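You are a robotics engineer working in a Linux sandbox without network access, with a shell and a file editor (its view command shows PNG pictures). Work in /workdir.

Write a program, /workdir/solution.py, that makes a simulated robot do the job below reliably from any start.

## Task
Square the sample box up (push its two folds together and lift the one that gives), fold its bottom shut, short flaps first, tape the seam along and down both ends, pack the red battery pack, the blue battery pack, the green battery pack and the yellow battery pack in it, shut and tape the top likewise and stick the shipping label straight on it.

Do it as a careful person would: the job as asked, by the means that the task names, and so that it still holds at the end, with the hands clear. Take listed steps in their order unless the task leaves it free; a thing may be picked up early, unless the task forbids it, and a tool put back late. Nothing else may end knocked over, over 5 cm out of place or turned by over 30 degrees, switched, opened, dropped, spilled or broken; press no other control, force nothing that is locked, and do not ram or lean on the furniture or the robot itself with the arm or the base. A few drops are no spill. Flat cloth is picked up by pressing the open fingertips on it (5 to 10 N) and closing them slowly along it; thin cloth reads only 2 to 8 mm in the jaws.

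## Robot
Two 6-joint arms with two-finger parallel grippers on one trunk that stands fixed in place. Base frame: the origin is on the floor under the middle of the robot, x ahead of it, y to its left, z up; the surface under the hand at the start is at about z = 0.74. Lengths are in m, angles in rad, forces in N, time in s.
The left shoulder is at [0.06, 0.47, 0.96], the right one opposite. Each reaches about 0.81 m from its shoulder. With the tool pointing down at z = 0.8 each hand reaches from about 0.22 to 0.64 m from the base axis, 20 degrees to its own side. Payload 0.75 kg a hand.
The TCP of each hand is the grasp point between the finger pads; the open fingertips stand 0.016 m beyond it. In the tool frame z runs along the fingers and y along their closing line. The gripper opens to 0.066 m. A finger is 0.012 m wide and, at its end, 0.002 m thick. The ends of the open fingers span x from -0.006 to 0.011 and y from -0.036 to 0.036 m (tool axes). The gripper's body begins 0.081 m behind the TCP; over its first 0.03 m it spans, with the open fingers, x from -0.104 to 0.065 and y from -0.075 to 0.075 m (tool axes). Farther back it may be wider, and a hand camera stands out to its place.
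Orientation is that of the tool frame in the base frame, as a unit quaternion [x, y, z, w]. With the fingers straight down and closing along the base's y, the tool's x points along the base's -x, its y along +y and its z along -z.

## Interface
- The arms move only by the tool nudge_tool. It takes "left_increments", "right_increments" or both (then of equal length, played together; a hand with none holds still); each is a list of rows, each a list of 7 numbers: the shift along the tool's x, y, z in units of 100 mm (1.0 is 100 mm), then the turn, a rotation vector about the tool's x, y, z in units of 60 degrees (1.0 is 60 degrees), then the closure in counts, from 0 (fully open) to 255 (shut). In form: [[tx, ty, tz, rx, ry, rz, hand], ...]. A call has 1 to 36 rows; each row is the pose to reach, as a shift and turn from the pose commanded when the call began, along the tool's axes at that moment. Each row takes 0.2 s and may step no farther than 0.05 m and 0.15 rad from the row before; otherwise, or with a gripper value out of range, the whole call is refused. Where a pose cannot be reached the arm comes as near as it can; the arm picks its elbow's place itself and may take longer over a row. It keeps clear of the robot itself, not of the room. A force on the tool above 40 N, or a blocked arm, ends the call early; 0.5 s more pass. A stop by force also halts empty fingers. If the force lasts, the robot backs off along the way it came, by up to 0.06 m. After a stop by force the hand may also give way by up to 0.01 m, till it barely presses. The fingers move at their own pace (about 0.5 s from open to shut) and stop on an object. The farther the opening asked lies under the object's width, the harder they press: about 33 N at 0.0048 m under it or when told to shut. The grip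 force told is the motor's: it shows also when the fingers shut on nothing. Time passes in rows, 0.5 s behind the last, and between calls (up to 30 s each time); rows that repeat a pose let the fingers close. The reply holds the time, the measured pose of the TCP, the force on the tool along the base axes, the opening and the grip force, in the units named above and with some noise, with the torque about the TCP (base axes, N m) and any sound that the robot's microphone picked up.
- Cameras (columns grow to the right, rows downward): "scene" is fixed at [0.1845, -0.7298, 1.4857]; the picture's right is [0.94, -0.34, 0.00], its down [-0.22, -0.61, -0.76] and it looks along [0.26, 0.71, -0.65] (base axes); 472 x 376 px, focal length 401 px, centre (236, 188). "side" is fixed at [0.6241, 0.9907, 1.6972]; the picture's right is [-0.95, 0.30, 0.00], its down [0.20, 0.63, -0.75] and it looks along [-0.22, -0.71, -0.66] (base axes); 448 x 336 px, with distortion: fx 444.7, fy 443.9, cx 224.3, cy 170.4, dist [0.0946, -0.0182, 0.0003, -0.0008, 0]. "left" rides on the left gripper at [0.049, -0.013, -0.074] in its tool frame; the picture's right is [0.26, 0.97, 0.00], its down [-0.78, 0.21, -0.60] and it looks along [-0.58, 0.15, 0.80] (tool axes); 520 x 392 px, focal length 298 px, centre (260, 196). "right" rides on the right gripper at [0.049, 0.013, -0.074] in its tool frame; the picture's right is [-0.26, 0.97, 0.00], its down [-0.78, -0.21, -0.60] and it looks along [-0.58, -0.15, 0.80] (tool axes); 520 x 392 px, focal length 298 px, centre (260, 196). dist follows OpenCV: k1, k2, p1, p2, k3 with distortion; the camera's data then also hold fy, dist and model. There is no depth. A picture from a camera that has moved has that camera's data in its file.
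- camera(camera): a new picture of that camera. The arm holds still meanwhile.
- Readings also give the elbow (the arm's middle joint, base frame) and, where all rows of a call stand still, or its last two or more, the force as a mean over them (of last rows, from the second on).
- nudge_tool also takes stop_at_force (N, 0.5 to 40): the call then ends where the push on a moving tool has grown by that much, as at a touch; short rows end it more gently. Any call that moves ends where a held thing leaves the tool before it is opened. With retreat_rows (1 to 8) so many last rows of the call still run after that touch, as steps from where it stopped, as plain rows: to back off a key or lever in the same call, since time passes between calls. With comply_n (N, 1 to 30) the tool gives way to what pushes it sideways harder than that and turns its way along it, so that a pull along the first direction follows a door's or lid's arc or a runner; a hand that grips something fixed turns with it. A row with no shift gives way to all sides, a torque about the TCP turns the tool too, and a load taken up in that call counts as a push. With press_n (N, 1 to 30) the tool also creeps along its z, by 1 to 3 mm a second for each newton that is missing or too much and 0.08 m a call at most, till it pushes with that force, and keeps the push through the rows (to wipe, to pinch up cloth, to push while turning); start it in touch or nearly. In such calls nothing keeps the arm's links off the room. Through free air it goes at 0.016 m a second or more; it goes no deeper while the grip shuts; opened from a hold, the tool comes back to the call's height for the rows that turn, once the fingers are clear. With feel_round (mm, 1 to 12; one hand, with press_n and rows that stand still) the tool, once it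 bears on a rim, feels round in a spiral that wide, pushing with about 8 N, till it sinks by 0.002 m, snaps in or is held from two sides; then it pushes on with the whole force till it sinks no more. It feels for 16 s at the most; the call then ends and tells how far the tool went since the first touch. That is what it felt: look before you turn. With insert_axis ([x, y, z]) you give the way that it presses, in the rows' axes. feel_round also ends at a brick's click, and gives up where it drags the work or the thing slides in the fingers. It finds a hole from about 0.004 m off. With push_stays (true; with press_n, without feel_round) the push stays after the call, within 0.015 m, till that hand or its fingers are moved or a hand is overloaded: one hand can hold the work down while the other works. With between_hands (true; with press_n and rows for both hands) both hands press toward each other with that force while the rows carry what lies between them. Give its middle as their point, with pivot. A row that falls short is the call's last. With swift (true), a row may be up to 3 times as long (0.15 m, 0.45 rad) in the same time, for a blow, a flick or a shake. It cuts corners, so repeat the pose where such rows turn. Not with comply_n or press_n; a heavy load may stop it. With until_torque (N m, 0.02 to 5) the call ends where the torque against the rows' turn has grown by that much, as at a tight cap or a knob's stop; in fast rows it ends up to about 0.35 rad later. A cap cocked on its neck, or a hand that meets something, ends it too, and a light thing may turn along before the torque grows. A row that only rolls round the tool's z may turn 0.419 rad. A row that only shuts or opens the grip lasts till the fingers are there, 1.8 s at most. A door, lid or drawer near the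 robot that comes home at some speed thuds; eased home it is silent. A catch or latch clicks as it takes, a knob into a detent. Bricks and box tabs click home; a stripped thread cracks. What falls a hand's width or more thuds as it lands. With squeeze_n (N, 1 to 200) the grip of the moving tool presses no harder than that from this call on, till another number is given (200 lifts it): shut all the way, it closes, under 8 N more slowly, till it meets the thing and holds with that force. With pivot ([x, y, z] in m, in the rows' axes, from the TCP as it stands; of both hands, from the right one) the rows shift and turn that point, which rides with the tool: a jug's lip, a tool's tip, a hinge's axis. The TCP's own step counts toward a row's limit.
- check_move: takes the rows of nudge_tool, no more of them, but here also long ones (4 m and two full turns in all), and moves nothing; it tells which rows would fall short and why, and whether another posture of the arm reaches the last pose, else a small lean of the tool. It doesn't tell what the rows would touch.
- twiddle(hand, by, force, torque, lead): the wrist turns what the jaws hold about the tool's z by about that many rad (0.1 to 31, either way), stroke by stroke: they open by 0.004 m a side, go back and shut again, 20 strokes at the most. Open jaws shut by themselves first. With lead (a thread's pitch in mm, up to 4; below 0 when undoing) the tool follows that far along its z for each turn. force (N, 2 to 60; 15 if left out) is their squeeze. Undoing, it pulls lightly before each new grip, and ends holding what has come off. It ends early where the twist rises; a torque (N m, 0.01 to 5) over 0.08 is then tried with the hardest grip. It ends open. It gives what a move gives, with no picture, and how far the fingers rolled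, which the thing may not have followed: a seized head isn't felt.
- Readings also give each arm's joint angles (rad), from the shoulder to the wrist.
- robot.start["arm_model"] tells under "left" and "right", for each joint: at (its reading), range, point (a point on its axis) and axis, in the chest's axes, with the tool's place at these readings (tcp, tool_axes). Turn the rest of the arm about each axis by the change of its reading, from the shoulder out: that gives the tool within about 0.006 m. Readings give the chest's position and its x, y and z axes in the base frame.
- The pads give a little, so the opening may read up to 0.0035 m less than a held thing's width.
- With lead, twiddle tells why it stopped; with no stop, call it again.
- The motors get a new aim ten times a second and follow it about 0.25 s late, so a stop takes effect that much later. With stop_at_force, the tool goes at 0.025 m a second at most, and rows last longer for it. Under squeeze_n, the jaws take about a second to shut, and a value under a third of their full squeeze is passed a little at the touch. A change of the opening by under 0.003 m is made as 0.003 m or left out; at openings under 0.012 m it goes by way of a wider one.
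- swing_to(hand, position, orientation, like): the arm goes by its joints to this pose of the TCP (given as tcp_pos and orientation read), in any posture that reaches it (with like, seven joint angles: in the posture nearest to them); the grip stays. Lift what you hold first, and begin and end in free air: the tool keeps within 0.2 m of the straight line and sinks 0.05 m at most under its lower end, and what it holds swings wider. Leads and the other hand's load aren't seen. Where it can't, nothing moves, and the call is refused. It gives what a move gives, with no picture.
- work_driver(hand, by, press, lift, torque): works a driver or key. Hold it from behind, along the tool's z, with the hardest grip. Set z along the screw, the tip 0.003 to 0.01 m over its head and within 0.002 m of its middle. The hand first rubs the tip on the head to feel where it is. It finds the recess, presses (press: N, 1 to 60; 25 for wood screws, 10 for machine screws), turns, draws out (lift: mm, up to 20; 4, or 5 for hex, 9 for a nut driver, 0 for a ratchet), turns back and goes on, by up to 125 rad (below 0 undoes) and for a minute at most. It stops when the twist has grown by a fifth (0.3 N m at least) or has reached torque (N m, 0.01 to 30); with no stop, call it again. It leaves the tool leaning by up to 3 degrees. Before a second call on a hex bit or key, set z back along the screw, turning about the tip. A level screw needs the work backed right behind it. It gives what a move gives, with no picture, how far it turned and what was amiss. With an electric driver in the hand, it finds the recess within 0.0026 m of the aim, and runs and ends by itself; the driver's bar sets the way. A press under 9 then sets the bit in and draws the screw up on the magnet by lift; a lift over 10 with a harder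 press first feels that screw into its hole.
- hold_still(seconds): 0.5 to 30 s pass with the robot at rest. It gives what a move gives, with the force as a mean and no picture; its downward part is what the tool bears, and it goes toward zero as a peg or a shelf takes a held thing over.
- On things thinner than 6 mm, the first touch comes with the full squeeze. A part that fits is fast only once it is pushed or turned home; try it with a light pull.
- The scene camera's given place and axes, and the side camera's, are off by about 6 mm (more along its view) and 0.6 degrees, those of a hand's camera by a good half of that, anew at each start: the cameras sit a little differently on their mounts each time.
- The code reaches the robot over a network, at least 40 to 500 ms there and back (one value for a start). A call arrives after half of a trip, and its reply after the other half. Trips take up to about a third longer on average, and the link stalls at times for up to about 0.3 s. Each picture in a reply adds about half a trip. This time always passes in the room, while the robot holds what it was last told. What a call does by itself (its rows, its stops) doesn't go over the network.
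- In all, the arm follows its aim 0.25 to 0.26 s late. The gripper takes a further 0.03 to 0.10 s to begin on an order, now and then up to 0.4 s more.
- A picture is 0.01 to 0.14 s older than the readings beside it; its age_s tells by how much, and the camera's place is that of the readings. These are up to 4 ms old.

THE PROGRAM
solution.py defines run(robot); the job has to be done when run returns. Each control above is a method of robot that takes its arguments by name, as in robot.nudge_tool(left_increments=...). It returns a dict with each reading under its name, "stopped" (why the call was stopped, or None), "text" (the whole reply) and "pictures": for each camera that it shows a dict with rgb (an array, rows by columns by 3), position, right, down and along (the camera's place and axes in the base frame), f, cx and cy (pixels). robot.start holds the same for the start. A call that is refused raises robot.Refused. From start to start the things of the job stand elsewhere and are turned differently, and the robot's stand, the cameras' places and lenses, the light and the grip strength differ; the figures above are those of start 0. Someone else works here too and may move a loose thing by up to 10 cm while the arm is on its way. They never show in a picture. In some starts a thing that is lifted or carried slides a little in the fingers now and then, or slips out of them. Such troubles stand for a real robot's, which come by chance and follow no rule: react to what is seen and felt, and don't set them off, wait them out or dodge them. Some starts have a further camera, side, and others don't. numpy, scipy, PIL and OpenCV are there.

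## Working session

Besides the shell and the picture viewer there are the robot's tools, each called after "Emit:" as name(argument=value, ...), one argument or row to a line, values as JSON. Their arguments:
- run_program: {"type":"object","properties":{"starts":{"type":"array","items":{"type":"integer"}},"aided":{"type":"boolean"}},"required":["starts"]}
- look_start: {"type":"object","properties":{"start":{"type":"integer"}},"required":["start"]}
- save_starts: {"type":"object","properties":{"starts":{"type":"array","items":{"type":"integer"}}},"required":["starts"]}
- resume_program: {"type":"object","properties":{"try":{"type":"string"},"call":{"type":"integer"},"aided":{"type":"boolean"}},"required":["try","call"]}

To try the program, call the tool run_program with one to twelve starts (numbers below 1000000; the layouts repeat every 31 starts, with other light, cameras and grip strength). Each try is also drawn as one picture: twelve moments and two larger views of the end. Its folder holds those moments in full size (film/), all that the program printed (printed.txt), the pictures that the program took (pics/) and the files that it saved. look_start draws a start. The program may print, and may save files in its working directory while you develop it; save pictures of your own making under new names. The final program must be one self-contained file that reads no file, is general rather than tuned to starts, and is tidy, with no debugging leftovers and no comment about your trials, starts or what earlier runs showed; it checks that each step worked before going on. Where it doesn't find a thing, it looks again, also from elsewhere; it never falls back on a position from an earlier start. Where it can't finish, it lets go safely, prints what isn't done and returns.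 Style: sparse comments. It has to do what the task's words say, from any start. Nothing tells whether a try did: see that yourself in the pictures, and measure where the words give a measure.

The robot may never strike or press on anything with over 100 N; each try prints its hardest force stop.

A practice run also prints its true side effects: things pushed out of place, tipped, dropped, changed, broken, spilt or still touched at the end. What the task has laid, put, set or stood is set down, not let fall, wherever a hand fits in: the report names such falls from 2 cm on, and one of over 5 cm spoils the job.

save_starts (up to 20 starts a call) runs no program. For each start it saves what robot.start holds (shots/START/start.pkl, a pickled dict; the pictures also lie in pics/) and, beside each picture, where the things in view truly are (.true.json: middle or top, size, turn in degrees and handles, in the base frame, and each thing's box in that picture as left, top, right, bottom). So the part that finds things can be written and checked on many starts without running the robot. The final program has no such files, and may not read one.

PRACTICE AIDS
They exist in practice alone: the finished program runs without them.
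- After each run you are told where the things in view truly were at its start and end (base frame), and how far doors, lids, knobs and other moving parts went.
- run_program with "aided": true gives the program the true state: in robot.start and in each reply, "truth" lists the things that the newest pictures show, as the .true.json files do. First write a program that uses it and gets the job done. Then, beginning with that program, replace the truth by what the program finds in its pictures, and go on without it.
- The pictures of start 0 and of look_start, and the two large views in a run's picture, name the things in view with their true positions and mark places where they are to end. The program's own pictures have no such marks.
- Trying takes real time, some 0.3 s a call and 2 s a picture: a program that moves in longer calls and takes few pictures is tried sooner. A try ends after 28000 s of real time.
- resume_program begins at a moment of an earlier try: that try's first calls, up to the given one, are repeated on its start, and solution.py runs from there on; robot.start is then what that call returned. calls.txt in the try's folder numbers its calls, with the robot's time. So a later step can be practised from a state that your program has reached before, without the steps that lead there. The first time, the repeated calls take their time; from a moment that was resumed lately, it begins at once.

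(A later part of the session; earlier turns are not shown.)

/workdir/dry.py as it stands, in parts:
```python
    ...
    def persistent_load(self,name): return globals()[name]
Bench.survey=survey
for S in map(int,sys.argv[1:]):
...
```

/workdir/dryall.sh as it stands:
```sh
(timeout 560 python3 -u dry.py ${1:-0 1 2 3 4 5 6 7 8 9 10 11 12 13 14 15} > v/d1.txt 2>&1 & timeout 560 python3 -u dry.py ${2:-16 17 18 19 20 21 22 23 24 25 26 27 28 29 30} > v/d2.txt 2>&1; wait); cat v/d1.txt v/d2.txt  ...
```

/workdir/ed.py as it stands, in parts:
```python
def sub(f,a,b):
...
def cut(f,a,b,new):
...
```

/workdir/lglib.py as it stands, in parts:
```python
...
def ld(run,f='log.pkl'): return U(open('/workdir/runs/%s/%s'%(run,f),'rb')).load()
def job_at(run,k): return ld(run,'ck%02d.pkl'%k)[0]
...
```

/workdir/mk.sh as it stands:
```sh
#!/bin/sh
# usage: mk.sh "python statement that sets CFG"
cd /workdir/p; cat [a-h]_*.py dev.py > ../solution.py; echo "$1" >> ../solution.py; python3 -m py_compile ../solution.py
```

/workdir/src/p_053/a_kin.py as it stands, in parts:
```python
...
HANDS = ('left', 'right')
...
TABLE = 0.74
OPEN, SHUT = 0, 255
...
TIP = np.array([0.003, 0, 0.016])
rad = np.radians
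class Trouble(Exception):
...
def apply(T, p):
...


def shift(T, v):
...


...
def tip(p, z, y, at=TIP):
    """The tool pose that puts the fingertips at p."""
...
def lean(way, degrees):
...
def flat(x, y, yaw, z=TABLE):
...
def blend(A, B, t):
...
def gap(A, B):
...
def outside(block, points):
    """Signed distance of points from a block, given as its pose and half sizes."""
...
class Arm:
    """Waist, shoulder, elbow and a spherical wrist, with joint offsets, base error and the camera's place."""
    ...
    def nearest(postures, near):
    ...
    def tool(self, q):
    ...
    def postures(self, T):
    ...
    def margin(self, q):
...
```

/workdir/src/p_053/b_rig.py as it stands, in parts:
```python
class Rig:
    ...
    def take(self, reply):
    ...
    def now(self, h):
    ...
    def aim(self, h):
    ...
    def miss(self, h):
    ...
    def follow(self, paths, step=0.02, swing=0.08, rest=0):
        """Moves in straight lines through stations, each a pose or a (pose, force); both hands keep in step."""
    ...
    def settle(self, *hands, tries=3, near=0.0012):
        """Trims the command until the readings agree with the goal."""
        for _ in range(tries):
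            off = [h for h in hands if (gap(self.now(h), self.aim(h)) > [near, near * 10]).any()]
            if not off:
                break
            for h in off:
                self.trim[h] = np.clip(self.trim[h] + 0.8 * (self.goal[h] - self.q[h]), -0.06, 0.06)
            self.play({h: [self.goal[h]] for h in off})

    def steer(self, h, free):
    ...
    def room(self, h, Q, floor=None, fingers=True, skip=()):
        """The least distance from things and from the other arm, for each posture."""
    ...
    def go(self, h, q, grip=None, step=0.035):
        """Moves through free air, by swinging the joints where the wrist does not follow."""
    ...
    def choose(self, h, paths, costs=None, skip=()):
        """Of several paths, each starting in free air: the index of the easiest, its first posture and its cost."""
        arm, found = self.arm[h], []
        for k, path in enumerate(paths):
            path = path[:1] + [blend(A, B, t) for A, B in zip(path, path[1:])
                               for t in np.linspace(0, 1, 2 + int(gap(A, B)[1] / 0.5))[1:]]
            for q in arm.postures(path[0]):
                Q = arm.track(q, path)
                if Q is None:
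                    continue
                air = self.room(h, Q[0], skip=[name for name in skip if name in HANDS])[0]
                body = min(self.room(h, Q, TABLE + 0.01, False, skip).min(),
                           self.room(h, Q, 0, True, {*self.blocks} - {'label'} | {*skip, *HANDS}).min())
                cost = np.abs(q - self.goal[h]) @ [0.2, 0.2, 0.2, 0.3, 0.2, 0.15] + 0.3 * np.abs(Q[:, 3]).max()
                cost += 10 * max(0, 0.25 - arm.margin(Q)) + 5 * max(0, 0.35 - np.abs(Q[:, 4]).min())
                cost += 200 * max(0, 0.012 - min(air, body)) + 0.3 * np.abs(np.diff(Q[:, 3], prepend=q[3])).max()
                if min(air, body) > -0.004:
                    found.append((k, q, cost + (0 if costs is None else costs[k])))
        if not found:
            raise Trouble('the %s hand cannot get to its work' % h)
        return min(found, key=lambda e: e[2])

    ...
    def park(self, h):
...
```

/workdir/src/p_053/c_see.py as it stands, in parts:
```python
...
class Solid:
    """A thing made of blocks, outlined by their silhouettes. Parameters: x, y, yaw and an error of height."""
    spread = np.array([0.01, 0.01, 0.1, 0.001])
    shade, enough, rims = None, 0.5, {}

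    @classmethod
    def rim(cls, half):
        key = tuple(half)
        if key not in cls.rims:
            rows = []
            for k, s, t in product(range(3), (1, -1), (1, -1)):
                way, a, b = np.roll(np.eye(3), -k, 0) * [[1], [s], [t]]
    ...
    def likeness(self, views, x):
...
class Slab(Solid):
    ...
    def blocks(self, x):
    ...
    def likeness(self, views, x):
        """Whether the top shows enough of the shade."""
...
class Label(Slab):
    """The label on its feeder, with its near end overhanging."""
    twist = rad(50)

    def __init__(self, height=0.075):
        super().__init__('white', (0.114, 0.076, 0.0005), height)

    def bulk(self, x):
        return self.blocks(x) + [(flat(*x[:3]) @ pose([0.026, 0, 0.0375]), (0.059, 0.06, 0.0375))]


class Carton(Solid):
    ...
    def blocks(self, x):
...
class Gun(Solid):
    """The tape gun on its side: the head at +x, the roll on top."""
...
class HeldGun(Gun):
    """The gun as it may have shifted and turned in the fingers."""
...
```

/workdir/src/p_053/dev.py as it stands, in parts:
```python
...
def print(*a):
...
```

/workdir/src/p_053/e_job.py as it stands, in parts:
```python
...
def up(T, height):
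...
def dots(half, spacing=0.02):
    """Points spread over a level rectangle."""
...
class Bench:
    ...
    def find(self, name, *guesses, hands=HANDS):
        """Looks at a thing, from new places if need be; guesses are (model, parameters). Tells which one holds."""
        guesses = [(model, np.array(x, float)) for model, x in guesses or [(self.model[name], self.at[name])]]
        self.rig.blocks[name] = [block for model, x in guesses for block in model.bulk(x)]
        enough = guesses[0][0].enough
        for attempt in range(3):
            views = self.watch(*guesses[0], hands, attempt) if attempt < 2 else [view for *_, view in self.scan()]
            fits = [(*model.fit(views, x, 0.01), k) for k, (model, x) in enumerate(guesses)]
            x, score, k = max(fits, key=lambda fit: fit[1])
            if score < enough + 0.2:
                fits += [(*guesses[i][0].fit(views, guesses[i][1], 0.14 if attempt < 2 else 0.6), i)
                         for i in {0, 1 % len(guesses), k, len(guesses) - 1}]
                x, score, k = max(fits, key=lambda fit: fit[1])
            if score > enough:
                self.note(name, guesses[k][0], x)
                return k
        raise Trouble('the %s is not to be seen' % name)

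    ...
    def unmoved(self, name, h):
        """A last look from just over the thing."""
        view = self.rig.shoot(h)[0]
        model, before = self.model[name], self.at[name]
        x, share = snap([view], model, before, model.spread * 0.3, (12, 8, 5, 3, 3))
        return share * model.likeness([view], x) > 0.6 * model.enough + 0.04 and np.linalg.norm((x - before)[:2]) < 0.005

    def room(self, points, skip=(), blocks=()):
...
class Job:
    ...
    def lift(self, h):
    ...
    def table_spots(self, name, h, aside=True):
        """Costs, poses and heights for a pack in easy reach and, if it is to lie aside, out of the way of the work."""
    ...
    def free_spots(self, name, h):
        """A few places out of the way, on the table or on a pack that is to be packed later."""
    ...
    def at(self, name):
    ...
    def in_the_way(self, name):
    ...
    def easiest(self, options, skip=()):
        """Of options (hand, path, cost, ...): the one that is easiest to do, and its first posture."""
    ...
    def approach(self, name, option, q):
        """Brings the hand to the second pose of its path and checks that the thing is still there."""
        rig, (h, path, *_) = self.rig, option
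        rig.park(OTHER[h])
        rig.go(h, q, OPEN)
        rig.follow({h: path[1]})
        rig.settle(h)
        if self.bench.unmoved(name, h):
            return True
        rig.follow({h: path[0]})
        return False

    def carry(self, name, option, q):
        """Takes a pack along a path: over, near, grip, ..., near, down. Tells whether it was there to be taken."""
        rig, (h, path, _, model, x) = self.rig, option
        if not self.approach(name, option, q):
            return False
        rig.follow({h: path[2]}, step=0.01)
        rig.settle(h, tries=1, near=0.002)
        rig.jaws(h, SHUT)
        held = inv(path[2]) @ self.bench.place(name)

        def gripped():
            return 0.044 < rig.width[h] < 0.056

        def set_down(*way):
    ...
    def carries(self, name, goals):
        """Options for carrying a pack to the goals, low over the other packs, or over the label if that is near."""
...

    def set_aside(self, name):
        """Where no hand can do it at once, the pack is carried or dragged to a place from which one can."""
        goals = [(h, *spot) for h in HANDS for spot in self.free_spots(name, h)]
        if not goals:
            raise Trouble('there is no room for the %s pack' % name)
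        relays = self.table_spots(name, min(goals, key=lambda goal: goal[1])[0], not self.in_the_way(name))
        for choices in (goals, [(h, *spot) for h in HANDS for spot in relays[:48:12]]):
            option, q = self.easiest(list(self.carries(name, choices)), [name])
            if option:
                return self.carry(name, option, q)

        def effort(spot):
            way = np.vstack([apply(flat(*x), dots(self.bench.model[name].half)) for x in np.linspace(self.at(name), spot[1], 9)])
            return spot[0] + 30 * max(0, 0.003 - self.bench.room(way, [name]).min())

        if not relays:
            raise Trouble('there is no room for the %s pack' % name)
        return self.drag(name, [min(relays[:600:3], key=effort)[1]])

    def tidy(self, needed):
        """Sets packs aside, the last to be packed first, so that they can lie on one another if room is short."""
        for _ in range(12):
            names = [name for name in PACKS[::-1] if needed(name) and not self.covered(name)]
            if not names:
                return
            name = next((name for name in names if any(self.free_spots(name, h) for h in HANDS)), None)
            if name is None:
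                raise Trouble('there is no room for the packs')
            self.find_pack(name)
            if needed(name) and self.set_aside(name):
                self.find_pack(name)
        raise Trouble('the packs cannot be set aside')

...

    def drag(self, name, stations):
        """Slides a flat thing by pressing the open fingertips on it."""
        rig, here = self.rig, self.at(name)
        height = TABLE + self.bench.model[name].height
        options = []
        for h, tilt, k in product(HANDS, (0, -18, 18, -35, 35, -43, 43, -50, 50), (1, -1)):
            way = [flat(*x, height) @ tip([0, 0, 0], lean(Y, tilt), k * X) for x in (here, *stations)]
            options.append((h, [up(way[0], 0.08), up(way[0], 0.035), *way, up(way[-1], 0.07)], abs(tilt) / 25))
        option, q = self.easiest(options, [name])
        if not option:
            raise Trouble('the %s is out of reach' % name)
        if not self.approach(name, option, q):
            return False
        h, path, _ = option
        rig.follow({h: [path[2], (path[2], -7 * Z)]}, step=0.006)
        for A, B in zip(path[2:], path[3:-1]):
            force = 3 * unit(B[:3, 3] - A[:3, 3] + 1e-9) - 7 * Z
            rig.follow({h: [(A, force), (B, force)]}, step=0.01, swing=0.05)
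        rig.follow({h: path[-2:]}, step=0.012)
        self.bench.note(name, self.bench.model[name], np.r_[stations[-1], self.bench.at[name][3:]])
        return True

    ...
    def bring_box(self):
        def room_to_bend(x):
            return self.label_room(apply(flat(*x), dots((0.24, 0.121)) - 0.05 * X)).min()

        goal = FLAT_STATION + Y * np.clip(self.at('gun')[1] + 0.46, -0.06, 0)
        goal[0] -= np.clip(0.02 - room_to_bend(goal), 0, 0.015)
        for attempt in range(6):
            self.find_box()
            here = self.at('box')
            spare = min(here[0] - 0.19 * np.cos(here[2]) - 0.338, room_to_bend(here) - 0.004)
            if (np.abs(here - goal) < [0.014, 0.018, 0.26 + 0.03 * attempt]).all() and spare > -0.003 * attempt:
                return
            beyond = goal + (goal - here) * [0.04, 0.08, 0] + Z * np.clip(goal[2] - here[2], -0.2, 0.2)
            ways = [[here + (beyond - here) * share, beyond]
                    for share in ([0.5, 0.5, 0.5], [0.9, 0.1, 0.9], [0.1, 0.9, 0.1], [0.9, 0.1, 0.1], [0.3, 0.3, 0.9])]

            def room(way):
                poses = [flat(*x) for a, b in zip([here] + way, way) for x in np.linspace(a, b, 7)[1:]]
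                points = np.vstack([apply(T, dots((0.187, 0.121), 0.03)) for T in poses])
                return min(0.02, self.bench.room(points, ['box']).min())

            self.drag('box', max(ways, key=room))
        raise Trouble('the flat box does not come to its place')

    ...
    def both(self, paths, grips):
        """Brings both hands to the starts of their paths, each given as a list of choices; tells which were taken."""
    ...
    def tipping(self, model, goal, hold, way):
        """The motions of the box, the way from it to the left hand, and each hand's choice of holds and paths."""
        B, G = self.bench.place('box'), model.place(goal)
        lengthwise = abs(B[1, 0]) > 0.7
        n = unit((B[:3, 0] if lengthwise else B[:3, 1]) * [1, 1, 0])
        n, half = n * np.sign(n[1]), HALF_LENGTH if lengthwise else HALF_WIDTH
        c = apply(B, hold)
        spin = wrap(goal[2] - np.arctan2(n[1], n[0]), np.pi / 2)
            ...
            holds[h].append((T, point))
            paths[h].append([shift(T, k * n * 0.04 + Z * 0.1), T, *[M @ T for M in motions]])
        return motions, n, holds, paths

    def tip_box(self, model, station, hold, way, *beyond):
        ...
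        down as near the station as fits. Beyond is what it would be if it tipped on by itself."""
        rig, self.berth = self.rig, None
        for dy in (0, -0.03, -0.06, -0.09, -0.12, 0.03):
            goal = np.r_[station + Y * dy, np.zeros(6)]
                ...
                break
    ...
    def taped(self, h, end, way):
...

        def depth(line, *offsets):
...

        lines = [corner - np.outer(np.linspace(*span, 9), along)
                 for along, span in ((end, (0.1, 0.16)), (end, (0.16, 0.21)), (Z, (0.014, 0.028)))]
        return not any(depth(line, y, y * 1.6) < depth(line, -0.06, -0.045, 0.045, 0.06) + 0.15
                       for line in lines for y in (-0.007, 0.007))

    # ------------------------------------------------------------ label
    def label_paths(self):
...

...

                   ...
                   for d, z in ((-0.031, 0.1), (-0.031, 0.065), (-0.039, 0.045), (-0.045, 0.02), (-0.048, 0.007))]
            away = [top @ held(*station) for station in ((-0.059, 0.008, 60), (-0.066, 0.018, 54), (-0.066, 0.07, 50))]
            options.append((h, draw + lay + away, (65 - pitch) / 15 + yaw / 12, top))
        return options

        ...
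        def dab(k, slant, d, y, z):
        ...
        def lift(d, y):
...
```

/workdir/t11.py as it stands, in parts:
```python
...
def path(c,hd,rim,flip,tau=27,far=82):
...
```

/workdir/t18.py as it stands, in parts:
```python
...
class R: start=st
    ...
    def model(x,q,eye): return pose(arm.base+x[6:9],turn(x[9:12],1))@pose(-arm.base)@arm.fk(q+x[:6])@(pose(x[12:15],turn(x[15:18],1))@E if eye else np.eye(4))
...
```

```bash
cd /workdir; cat > e.py <<'E'
from ed import *
f='e_job.py'
sub(f,"""        guesses = [(model, np.array(x, float)) for model, x in guesses or [(self.model[name], self.at[name])]]
""","""        guesses = [(model, x * (np.arange(len(x)) != 3)) for model, x in guesses or [(self.model[name], self.at[name])]]
""")
sub(f,"""        return share * model.likeness([view], x) > 0.6 * model.enough + 0.04 and np.linalg.norm((x - before)[:2]) < 0.005
""","""        return share * model.likeness([view], x) > 0.6 * model.enough + 0.04 and np.hypot(*(x - before)[:2]) < model.play
""")
sub('c_see.py',"""    shade, enough, rims = None, 0.5, {}""","""    shade, enough, play, rims = None, 0.5, 0.006, {}""")
sub('c_see.py',"""    twist = rad(50)
""","""    twist, play = rad(50), 0.014
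""")
sub(f,"""        rig.go(h, q, OPEN)
        rig.follow({h: path[1]})
""","""        rig.go(h, q, OPEN)
        rig.settle(h, near=0.004)
        rig.follow({h: path[1]})
""")
sub('b_rig.py',"""            off = [h for h in hands if (gap(self.now(h), self.aim(h)) > [near, near * 10]).any()]
            if not off:
                break
            for h in off:
""","""            off = [h for h in hands if (gap(self.now(h), self.aim(h)) > [near, near * 10]).any()]
            if not off:
                break
            for h in off:
                if np.linalg.norm(self.miss(h)) > 0.03:
                    raise Trouble('the %s hand is held up' % h)
""")
cut(f,"    def set_aside(self, name):","    def tidy(self",'''    def set_aside(self, name):
        """Where no hand can do it at once, the pack is carried or dragged to a place from which one can."""
        here, goals = self.at(name), [(h, *spot) for h in HANDS for spot in self.free_spots(name, h)]
        if not goals:
            raise Trouble('there is no room for the %s pack' % name)
        hand, _, goal, _ = min(goals, key=lambda goal: goal[1])
        relays = [spot for spot in self.table_spots(name, hand, not self.in_the_way(name))
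                  if np.hypot(*(goal - spot[1])[:2]) < np.hypot(*(goal - here)[:2]) - 0.04]
        for choices in (goals, [(h, *spot) for h in HANDS for spot in relays[:48:12]]):
            option, q = self.easiest(list(self.carries(name, choices)), [name])
            if option:
                return self.carry(name, option, q)

        def effort(spot):
            way = np.vstack([apply(flat(*x), dots(self.bench.model[name].half)) for x in np.linspace(here, spot[1], 9)])
            return spot[0] + 30 * max(0, 0.003 - self.bench.room(way, [name]).min())

        spots = [spot for h in HANDS for spot in self.table_spots(name, h)[:450:3]] or relays[:600:3]
        if not spots:
            raise Trouble('there is no room for the %s pack' % name)
        return self.drag(name, [min(spots, key=effort)[1]])

''')
cut(f,"    def drag(self, name, stations):","        if not self.approach(name, option, q):\n            return False\n        h, path, _ = option",'''    def drag(self, name, stations):
        """Slides a flat thing by pressing the open fingertips on it; as far as it can."""
        rig, here = self.rig, self.at(name)
        height = TABLE + self.bench.model[name].height
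        for share, twists in product((1, 0.5, 0.25), ([0], [-28, 28])):
            places, options = here + (np.array([here, *stations]) - here) * share, []
            for h, twist, tilt, k in product(HANDS, twists, (0, -18, 18, -35, 35, -43, 43, -50, 50), (1, -1)):
                way = [flat(*x + Z * rad(twist), height) @ tip([0, 0, 0], lean(Y, tilt), k * X) for x in places]
                options.append((h, [up(way[0], 0.08), up(way[0], 0.035), *way, up(way[-1], 0.07)], abs(tilt) / 25))
            option, q = self.easiest(options, [name])
            if option:
                break
        else:
            raise Trouble('the %s is out of reach' % name)
''')
sub(f,"np.r_[stations[-1], self.bench.at[name][3:]])","np.r_[places[-1], self.bench.at[name][3:]])")
sub(f,"""[0.9, 0.1, 0.1], [0.3, 0.3, 0.9])]

""","""[0.9, 0.1, 0.1], [0.3, 0.3, 0.9])]
            if np.hypot(*(goal - here)[:2]) < 0.15 * abs(goal[2] - here[2]):  # it turns only while it slides
                ways = [[(here + beyond) / 2 + 0.045 * k * Y, beyond] for k in (1, -1)]

""")
sub(f,"""        lines = [corner - np.outer(np.linspace(*span, 9), along)
                 for along, span in ((end, (0.1, 0.16)), (end, (0.16, 0.21)), (Z, (0.014, 0.028)))]
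        return not any(depth(line, y, y * 1.6) < depth(line, -0.06, -0.045, 0.045, 0.06) + 0.15
                       for line in lines for y in (-0.007, 0.007))
""","""        def bare(along, near, far, aside=0.0):
            line = corner - np.outer(np.linspace(near, far, 9), along)
            card = depth(line, -0.06, -0.045, 0.045, 0.06)
            return any(depth(line + b * aside, y, y * 1.6) < card + 0.15 for y in (-0.007, 0.007))

        return not (bare(end, 0.1, 0.16) or bare(end, 0.16, 0.21) or all(bare(Z, 0.014, 0.028, y) for y in (-0.012, 0, 0.012)))
""")
sub(f,"""            options.append((h, draw + lay + away, (65 - pitch) / 15 + yaw / 12, top))
""","""            room = min((outside(block, apply(T, Arm.BODY[:, :3])) - Arm.BODY[:, 3]).min()
                       for T in draw for block in self.rig.blocks['box'])
            options.append((h, draw + lay + away, (65 - pitch) / 15 + yaw / 12 + 200 * max(0, 0.018 - room), top))
""")
E
python3 e.py && python3 t47.py 053_start17 053_start18 053_start21 053_start22 053_start19 2>&1 | cut -c1-200 | awk '/^053/{n=0} n++<3'; grep -n "settle" p/*.py | wc -l; cat off.py
```

```text
053_start17 label [0.629 0.099 0.048 0.001] box [ 0.366 -0.015  0.015]
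   4.73 ('left', 1, 55, 12) [60, 29, 24, 24, 29, 39, 86, 76, 41, 25, 10, 6, 19, 36, 82]
   5.11 ('left', 1, 35, 0) [91, 37, 21, 25, 35, 44, 98, 76, 42, 26, 12, 9, 21, 38, 83]
053_start18 label [ 0.603  0.049 -0.229 -0.001] box [ 0.369 -0.027  0.004]
   4.70 ('left', 1, 35, 0) [93, 41, 23, 31, 44, 59, 111, 76, 42, 26, 12, 9, 21, 38, 83]
   4.70 ('left', -1, 55, 0) [54, 21, 15, 19, 30, 47, 97, 76, 42, 26, 12, 8, 21, 38, 83]
053_start21 label [0.616 0.107 0.023 0.001] box [ 0.369 -0.025  0.016]
   3.44 ('left', 1, 55, 0) [55, 24, 22, 23, 28, 39, 87, 76, 42, 26, 11, 8, 21, 37, 82]
   4.02 ('left', 1, 45, 0) [76, 34, 26, 29, 37, 47, 96, 76, 42, 26, 11, 8, 21, 37, 82]
053_start22 label [ 0.662  0.113 -0.009  0.   ] box [ 0.371 -0.016  0.066]
   2.78 ('left', 1, 65, 0) [33, 20, 20, 21, 21, 32, 79, 76, 42, 26, 11, 8, 21, 37, 83]
   3.32 ('left', -1, 65, 0) [38, 19, 27, 24, 27, 37, 82, 76, 42, 26, 11, 8, 21, 37, 83]
053_start19 label [0.598 0.134 0.269 0.   ] box [ 0.37  -0.013  0.016]
   4.18 ('left', 1, 55, 12) [52, 22, 22, 18, 19, 24, 77, 76, 41, 25, 10, 6, 19, 36, 82]
   4.34 ('left', 1, 35, 0) [89, 35, 19, 22, 30, 39, 95, 76, 42, 26, 12, 9, 21, 37, 83]
22
import pickle,sys,glob,time,os
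for f in sorted(glob.glob('/workdir/p/[a-h]_*.py')): exec(compile(open(f).read(),f,'exec'))
np.set_printoptions(suppress=True,linewidth=200,precision=4)
def load(run): return pickle.load(open('/workdir/runs/%s/log.pkl'%run,'rb'))
def campose(p):
    u,_,vt=np.linalg.svd(np.column_stack([p['right'],p['down'],p['along']])); return pose(p['position'],u@vt)
def tcp(r,h): return pose(r[h+'_tcp_pos'],Rot.from_quat(r[h+'_orientation']).as_matrix())
def draw(view,pts,scale=1,col=(0,255,0),im=None):
    im=cv2.resize(view.rgb[...,::-1],None,fx=scale,fy=scale,interpolation=cv2.INTER_CUBIC) if im is None else im
    for u in (view.project(pts)+0.5)*scale-0.5:
        if np.abs(u).max()<5000: cv2.circle(im,tuple((u*16).astype(int)),10,col,-1,cv2.LINE_AA,4)
    return im
def grid(ims,cols,name='v/a.png'):
    h=max(i.shape[0] for i in ims); w=max(i.shape[1] for i in ims); ims=[np.pad(i,((0,h-i.shape[0]),(0,w-i.shape[1]),(0,0))) for i in ims]
    ims+=[ims[0]*0]*(-len(ims)%cols); cv2.imwrite('/workdir/'+name,np.vstack([np.hstack(ims[i:i+cols]) for i in range(0,len(ims),cols)]))
def survey(run):
    st,L=load(run); arms={h:Arm(h) for h in HANDS}
    for h in HANDS: arms[h].eye=inv(tcp(st,h))@campose(st['pictures'][h])
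    shots=[(e['args']['camera'],e['q'][e['args']['camera']],View(e['reply']['pictures'][e['args']['camera']],None)) for e in L if e['call']=='camera' and e['args']['camera'] in HANDS][:22]
    Q=[arms[h].nearest(arms[h].ik(campose(e['reply']['pictures'][h])@inv(arms[h].eye)),e['q'][h]) for e in L if e['call']=='camera' for h in [e['args']['camera']] if h in HANDS][:22]
    if os.environ.get('V'): print([np.abs(np.degrees(a-s[1])).max().round(2) for a,s in zip(Q,shots)],[e['reply']['pictures'][e['args']['camera']]['age_s'] for e in L if e['call']=='camera'][:8],L[4]['reply']['pictures'] if 0 else '')
    shots=[(h,q,v) for (h,_,v),q in zip(shots,Q)]
    T={}
    for e in L:
        if e['call']=='camera':
            for t in e['reply'].get('truth') or []: T[(t['name'],*np.round(t.get('centre',t.get('top')),2)[:2])]=t
    return arms,shots,list(T.values())
```

```bash
cd /workdir; cat > t50.py <<'E'
exec(open('lglib.py').read())
rows=[]
for run in sorted(glob.glob('runs/053_*')):
    run=run[5:]; L,F=ld(run); rig=job_at(run,1).rig
    for a,e in zip(L,L[1:]):
        if any(w.startswith('settle') for w in e['where']) and 'left_tcp_pos' in a['reply'] and 'goal' in a:
            rig.take(a['reply'])
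            for h in HANDS:
                if h+'_increments' in e['args']:
                    pt=apply(HeldGun.GRIPPED,Gun.ROLLER) if h=='right' and 0.016<rig.width[h]<0.028 else TIP
                    rows.append((np.linalg.norm(apply(rig.now(h),pt)-apply(rig.arm[h].tool(e['goal'][h]),pt)).round(3),run,e['n'],h,e['where'][:3]))
for r in sorted(rows)[::-1][:12]: print(r)
E
python3 t50.py | cut -c1-200
```

```text
(np.float64(0.042), '053_start17', 840, 'left', ['stick_label:2108', 'approach:1329', 'settle:369'])
(np.float64(0.041), '053_start17', 841, 'left', ['stick_label:2108', 'approach:1329', 'settle:369'])
(np.float64(0.037), '053_start22', 714, 'right', ['tape:1987', 'lay_strip:2038', 'run:2006'])
(np.float64(0.037), '053_start13', 1060, 'right', ['tape:1987', 'lay_strip:2038', 'run:2006'])
(np.float64(0.037), '053_start13', 848, 'right', ['tape:1987', 'lay_strip:2038', 'run:2006'])
(np.float64(0.036), '053_start21', 369, 'right', ['tape:1987', 'lay_strip:2038', 'run:2006'])
(np.float64(0.034), '053_start13', 741, 'right', ['tape:1987', 'lay_strip:2038', 'run:2006'])
(np.float64(0.032), '053_start24', 372, 'right', ['tape:1987', 'lay_strip:2038', 'run:2006'])
(np.float64(0.032), '053_start13', 953, 'right', ['tape:1987', 'lay_strip:2038', 'run:2006'])
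(np.float64(0.03), '053_start21', 747, 'right', ['tape:1987', 'lay_strip:2038', 'run:2006'])
(np.float64(0.028), '053_start22', 374, 'right', ['tape:1987', 'lay_strip:2038', 'run:2006'])
(np.float64(0.024), '053_start13', 1061, 'right', ['tape:1987', 'lay_strip:2038', 'run:2006'])
```

```bash
cd /workdir; sh dryall.sh
```

```text
#### layout 0 # 1 # 2 # 3 # 4 # 5 # 6 # 7
11 turn the box over 1s [('turn_over:695', 'l', 'red -0.003')]  # 8 # 9
11 turn the box over 1s [('turn_over:695', 'l', 'red -0.005')]  # 10 # 11 # 12 # 13
5 stand the box bottom up 0s [('stand_up:685', 'l', 'platform -0.006')]  # 14 # 15
11 turn the box over 1s [('turn_over:695', 'l', 'red -0.012'), ('turn_over:695', 'l', 'blue -0.006')]  # 16
22 stick the label on 1s [('stick_label:1113', 'l', 'other arm -0.003')]  # 17 # 18 # 19 # 20 # 21
5 stand the box bottom up 0s [('stand_up:685', 'l', 'platform -0.006')]  # 22 # 23
11 turn the box over 1s [('turn_over:695', 'l', 'blue -0.007')] 
22 stick the label on 1s [('stick_label:1113', 'r', 'other arm -0.002')]  # 24 # 25 # 26
5 stand the box bottom up 0s [('stand_up:685', 'l', 'platform -0.006')]  # 27 # 28 # 29
3 fetch the far packs 2s [('tidy:380', 'r', 'margin 0.00')]  # 30
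```

```bash
cd /workdir; cat > e.py <<'E'
from ed import *
f='e_job.py'
sub('b_rig.py',"""                if np.linalg.norm(self.miss(h)) > 0.03:
                    raise Trouble('the %s hand is held up' % h)
""","")
sub(f,"""        rig.follow({h: path[1]})
        rig.settle(h)
        if self.bench.unmoved""","""        rig.follow({h: path[1]}, step=0.012)
        if np.linalg.norm(rig.miss(h)) > 0.025:
            raise Trouble('the %s hand is held up' % h)
        rig.settle(h)
        if self.bench.unmoved""")
sub('b_rig.py',"""                if Q is None:
                    continue
""","""                if Q is None or arm.margin(Q) < 0.025:
                    continue
""")
E
python3 e.py; sed -i 's/NOTE.append((where\[::-1\]\[:2\],h,.%s %.3f.%(name,d)))/NOTE.append(([" ".join(where[::-1][1:3])],h,"%s %.3f"%(name,d)))/' dry.py; python3 dry.py 15 23 29 13 | cut -c1-250; grep -n "" p/e_job.py | sed -n '655,685p' | cut -c1-150
```

```text
#### layout 15
  packs [('r', 0.33, 0.24, 90, 4), ('b', 0.33, 0.24, -90, 3), ('g', 0.33, 0.24, -90, 2), ('y', 0.33, 0.24, 90, 1)]
11 turn the box over 1s [('tip_box:674 follow:107', 'l', 'red -0.012'), ('tip_box:674 follow:107', 'l', 'blue -0.006')] 
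  17 s cpu, 1043 s robot, box [ 0.365 -0.015  0.035]
#### layout 23
  packs [('r', 0.59, -0.3, -90, 1), ('b', 0.3, 0.22, 30, 3), ('g', 0.3, 0.22, 30, 2), ('y', 0.3, 0.22, 30, 1)]
11 turn the box over 1s [('tip_box:674 follow:107', 'l', 'blue -0.007')] 
22 stick the label on 1s [('stick_label:1115', 'r', 'other arm -0.002')] 
  17 s cpu, 1033 s robot, box [0.365 0.005 0.035]
#### layout 29
3 fetch the far packs 2s [] the right hand cannot reach [ 0.55 -0.2   0.77] [('tidy', 382), ('set_aside', 370), ('drag', 448)]
  packs [('r', 0.28, 0.2, -90, 1), ('b', 0.31, 0.37, 0, 1), ('g', 0.6, -0.02, 80, 1), ('y', 0.34, 0.27, 90, 1)]
  10 s cpu, 150 s robot, box [ 0.373 -0.155 -1.584]
#### layout 13
  packs [('r', 0.55, -0.4, 60, 1), ('b', 0.29, 0.2, -120, 2), ('g', 0.58, -0.27, -90, 1), ('y', 0.29, 0.2, 60, 1)]
5 stand the box bottom up 0s [('tip_box:666 follow:107', 'l', 'platform -0.006'), ('tip_box:668 follow:107', 'l', 'platform -0.005')] 
  18 s cpu, 1066 s robot, box [ 0.365 -0.015  0.035]
655:                break
656:        else:
657:            raise Trouble('there is no room to turn the box over')
658:        taken, T, force = self.both(paths, (SHUT, OPEN)), {}, 9 if model.other_end else 7
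659:        self.expected = [(model, goal)] + [(other, goal + np.eye(9)[2] * yaw) for other, yaw in beyond]
660:        for h in HANDS:
661:            T[h], rig.arm[h].point = holds[h][taken[h]]
662:
663:        def squeezed(M):
664:            return {h: (M @ T[h], -force * k * M[:3, :3] @ n) for h, k in SIDE.items()}
665:
666:        rig.follow({h: shift(T[h], k * n * 0.012) for h, k in SIDE.items()})
667:        rig.settle(*HANDS, near=0.002)
668:        rig.follow({h: [T[h], squeezed(np.eye(4))[h]] for h in HANDS}, step=0.005)
669:        rig.follow({h: [squeezed(M)[h] for M in motions[:-1]] for h in HANDS}, step=0.012, swing=0.07)
670:        down = motions[-1]
671:        for h in HANDS:
672:            rig.steer(h, down[:3, :3] @ n)
673:        rig.follow(squeezed(down), step=0.004, rest=1)
674:        rig.follow({h: [shift(down @ T[h], k * down[:3, :3] @ n * y + Z * z) for y, z in ((0, 0), (0.015, 0), (0.05, 0.1))]
675:                    for h, k in SIDE.items()}, step=0.012)
676:        for h in HANDS:
677:            rig.arm[h].point = TIP
678:        self.find_box()
679:
680:    def stand_up(self):
681:        for _ in range(4):
682:            if self.bench.model['box'].stance == 'upright':
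683:                return
684:            if abs(wrap(self.at('box')[2] - np.pi / 2, np.pi)) > 0.36:
685:                self.tip_box(Carton('side'), FOLD_STATION * [1, 1, np.sign(wrap(self.at('box')[2]))], 0 * Z, 0)
```

```bash
cd /workdir; cat > e.py <<'E'
from ed import *
f='e_job.py'
sub('b_rig.py',"2 + int(gap(A, B)[1] / 0.5))[1:]]","2 + int(max(gap(A, B) / [0.09, 0.5])))[1:]]")
sub('b_rig.py',"""                body = min(self.room(h, Q, TABLE + 0.01, False, skip).min(),
                           self.room(h, Q, 0, True, {*self.blocks} - {'label'} | {*skip, *HANDS}).min())
""","""                loose = min(self.room(h, Q, 0, False, {*skip, *fixed}).min(),
                            self.room(h, Q, 0, True, {*self.blocks} - {'label'} | {*skip, *HANDS}).min())
                room = min(air, self.room(h, Q, TABLE + 0.01, False, {*self.blocks} - fixed | {*HANDS}).min()), loose
""")
sub('b_rig.py',"""                cost += 200 * max(0, 0.012 - min(air, body)) + 0.3 * np.abs(np.diff(Q[:, 3], prepend=q[3])).max()
                if min(air, body) > -0.004:
""","""                cost += 200 * sum(max(0, 0.012 - d) for d in room) + 0.3 * np.abs(np.diff(Q[:, 3], prepend=q[3])).max()
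                if min(room) > -0.004:
""")
sub('b_rig.py',"""        arm, found = self.arm[h], []
        for k, path in enumerate(paths):""","""        arm, fixed, found = self.arm[h], {'platform', 'back row'}, []
        for k, path in enumerate(paths):""")
sub(f,"""            paths[h].append([shift(T, k * n * 0.04 + Z * 0.1), T, *[M @ T for M in motions]])
""","""            paths[h].append([shift(T, k * n * 0.04 + Z * 0.1), T, *[M @ T for M in motions],
                             motions[-1] @ shift(T, k * n * 0.012)])
""")
cut(f,"        rig, self.berth = self.rig, None\n        for dy in","        taken, T, force = self.both(",'''        rig, self.berth, plans = self.rig, None, []
        for dy in (0, -0.03, -0.06, -0.09, -0.12, 0.03):
            goal = np.r_[station + Y * dy, np.zeros(6)]
            tipping = self.tipping(model, goal, hold, way)
            with suppress(Trouble):
                plans.append((40 * abs(dy) + sum(cost for *_, cost in self.choices(tipping[-1]).values()), goal, *tipping))
        if not plans:
            raise Trouble('there is no room to turn the box over')
        _, goal, motions, n, holds, paths = min(plans, key=lambda e: e[0])
''')
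sub(f,"for y, z in ((0, 0), (0.015, 0), (0.05, 0.1))]","for y, z in ((0, 0), (0.012, 0), (0.04, 0.1))]")
E
python3 e.py; cat >> dry.py <<'E'
E
sed -i 's/^Bench.survey=survey/Bench.survey=survey\n_tb=Job.tip_box\ndef tb(s,m,st,*a):\n    _tb(s,m,st,*a); d=s.at("box")[1]-st[1]\n    if abs(d)>0.01: print("   tip",m.stance,int(m.other_end>0),"dy %.2f"%d)\nJob.tip_box=tb/' dry.py; sh dryall.sh
```

```text
#### layout 0 # 1
22 stick the label on 1s [('stick_label:1116', 'l', 'other arm -0.002')]  # 2 # 3 # 4 # 5 # 6 # 7
   tip upright 1 dy -0.06 # 8 # 9
   tip upright 1 dy -0.03 # 10 # 11 # 12
   tip upright 1 dy -0.03
22 stick the label on 1s [('stick_label:1116', 'r', 'other arm -0.001')]  # 13
5 stand the box bottom up 1s [('tb:60 tip_box:667', 'l', 'platform -0.006'), ('tb:60 tip_box:669', 'l', 'platform -0.005')]  # 14 # 15
   tip upright 1 dy -0.06 # 16
22 stick the label on 1s [('stick_label:1116', 'l', 'other arm 0.001')]  # 17 # 18 # 19 # 20 # 21
5 stand the box bottom up 1s [('tb:60 tip_box:667', 'l', 'platform -0.006'), ('tb:60 tip_box:669', 'l', 'platform -0.005')]  # 22 # 23
   tip upright 1 dy -0.03 # 24
22 stick the label on 2s [('stick_label:1116', 'l', 'other arm 0.002')]  # 25 # 26
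5 stand the box bottom up 1s [('tb:60 tip_box:667', 'l', 'platform -0.006'), ('tb:60 tip_box:669', 'l', 'platform -0.005')]  # 27 # 28 # 29
3 fetch the far packs 2s [] the right hand cannot reach [ 0.55 -0.2   0.77] [('tidy', 382), ('set_aside', 370), ('drag', 448)] # 30
```

```bash
cd /workdir; sed -n '1105,1122p' p/e_job.py; cat > t51.py <<'E'
exec(open('lglib.py').read())
job=job_at('053_start29',3); b=job.bench; rig=job.rig; name='green'
def ap(name,o,q):
    h,path,c=o; arm=rig.arm[h]; print(h,c,q.round(2))
    for T in path: print(T[:3,3].round(3),T[:3,2].round(2),[p.round(2) for p in arm.postures(T)])
    P=[blend(path[2],path[3],t) for t in np.linspace(0,1,12)]
    for T in P:
        q=arm.nearest(arm.postures(T),q); print(q.round(2),round(arm.margin(q),2))
    return False
job.approach=ap
job.set_aside(name)
E
python3 t51.py | cut -c1-200
```

```text
            rig.follow({other: [dab(*way, d, y, 0.012), dab(*way, d, y, 0), (dab(*way, d, y, 0), -7 * Z)]}, step=0.008, rest=1)

        def lift(d, y):
            rig.follow({other: [dab(*way, d, y, 0), dab(*way, d, y, 0.012)]})

        press(0.04, 0)
        lift(0.04, 0)
        press(0.004, 0)
        rig.jaws(h, 215)
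        rig.follow({h: away}, step=0.005)
        lift(0.004, 0)
        rig.park(h)
        for d, y in places:
            press(d, y)
            lift(d, y)
        rig.follow({other: dab(*way, 0.035, 0, 0.07)})
        rig.park(other)
        rig.blocks['feeder'] = rig.blocks['label']
right 1.72 [ 0.8   0.98  0.85 -0.57  0.73  0.72]
[ 0.595 -0.022  0.854] [ 0.65  0.21 -0.73] [array([ 0.8 ,  0.98,  0.85, -0.57,  0.73,  0.72]), array([ 0.8 ,  0.98,  0.85,  2.57, -0.64, -2.42])]
[ 0.595 -0.022  0.809] [ 0.65  0.21 -0.73] [array([ 0.8 ,  1.05,  0.87, -0.63,  0.66,  0.8 ]), array([ 0.8 ,  1.05,  0.87,  2.51, -0.57, -2.34])]
[ 0.595 -0.022  0.774] [ 0.65  0.21 -0.73] [array([ 0.8 ,  1.12,  0.85, -0.67,  0.62,  0.85]), array([ 0.8 ,  1.12,  0.85,  2.47, -0.52, -2.29])]
[ 0.552 -0.204  0.774] [ 0.6   0.32 -0.73] [array([ 0.51,  0.68,  1.79, -3.07,  0.13,  2.98]), array([ 0.51,  0.68,  1.79,  0.07, -0.04, -0.16])]
[ 0.552 -0.204  0.844] [ 0.6   0.32 -0.73] [array([ 0.51,  0.51,  1.8 , -0.17,  0.13,  0.07]), array([ 0.51,  0.51,  1.8 ,  2.97, -0.04, -3.07])]
[ 0.8   1.12  0.85 -0.67  0.62  0.85] 0.1
[ 0.78  1.05  0.99 -0.72  0.54  0.89] 0.17
[ 0.76  0.99  1.11 -0.77  0.47  0.93] 0.23
[ 0.74  0.94  1.22 -0.83  0.41  0.96] 0.28
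[ 0.71  0.9   1.31 -0.89  0.35  1.  ] 0.32
[ 0.69  0.86  1.4  -0.96  0.3   1.06] 0.36
[ 0.66  0.82  1.48 -1.06  0.25  1.13] 0.4
[ 0.64  0.79  1.55 -1.2   0.2   1.24] 0.43
[ 0.61  0.76  1.62 -1.42  0.16  1.43] 0.46
[ 0.58  0.73  1.68 -1.82  0.13  1.8 ] 0.49
[ 0.54  0.7   1.74 -2.47  0.11  2.41] 0.52
[ 0.51  0.68  1.79 -3.07  0.13  2.98] -0.02
```

```bash
cd /workdir; cat > e.py <<'E'
from ed import *
f='e_job.py'
sub('b_rig.py',"""                if Q is None or arm.margin(Q) < 0.025:
""","""                if Q is None or arm.margin(Q) < 0.025 or np.abs(np.diff(Q[:, 3], prepend=q[3])).max() > 1.2:
""")
sub(f,"(-0.066, 0.07, 50))]","(-0.072, 0.06, 50))]")
sub(f,"""        lift(0.004, 0)
        rig.park(h)
""","""        lift(0.004, 0)
        rig.follow({other: dab(*way, 0.035, 0, 0.02)})
        rig.park(h)
""")
E
python3 e.py; sh dryall.sh
```

```text
#### layout 0 # 1 # 2 # 3 # 4 # 5 # 6 # 7
   tip upright 1 dy -0.06 # 8 # 9
   tip upright 1 dy -0.03 # 10 # 11 # 12
   tip upright 1 dy -0.03 # 13
5 stand the box bottom up 1s [('tb:60 tip_box:667', 'l', 'platform -0.006'), ('tb:60 tip_box:669', 'l', 'platform -0.005')]  # 14 # 15
   tip upright 1 dy -0.06 # 16 # 17 # 18 # 19 # 20 # 21
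5 stand the box bottom up 1s [('tb:60 tip_box:667', 'l', 'platform -0.006'), ('tb:60 tip_box:669', 'l', 'platform -0.005')]  # 22 # 23
   tip upright 1 dy -0.03 # 24 # 25 # 26
5 stand the box bottom up 1s [('tb:60 tip_box:667', 'l', 'platform -0.006'), ('tb:60 tip_box:669', 'l', 'platform -0.005')]  # 27 # 28 # 29 # 30
```

```bash
cd /workdir; ./mk.sh "CFG.update(fix=False,strict=False)"; cp -r p src/p_054; df -h /workdir | tail -1; du -sh runs
```

```text
/dev/vda        252G  6.1G   76G   8% /
4.6G	runs
```

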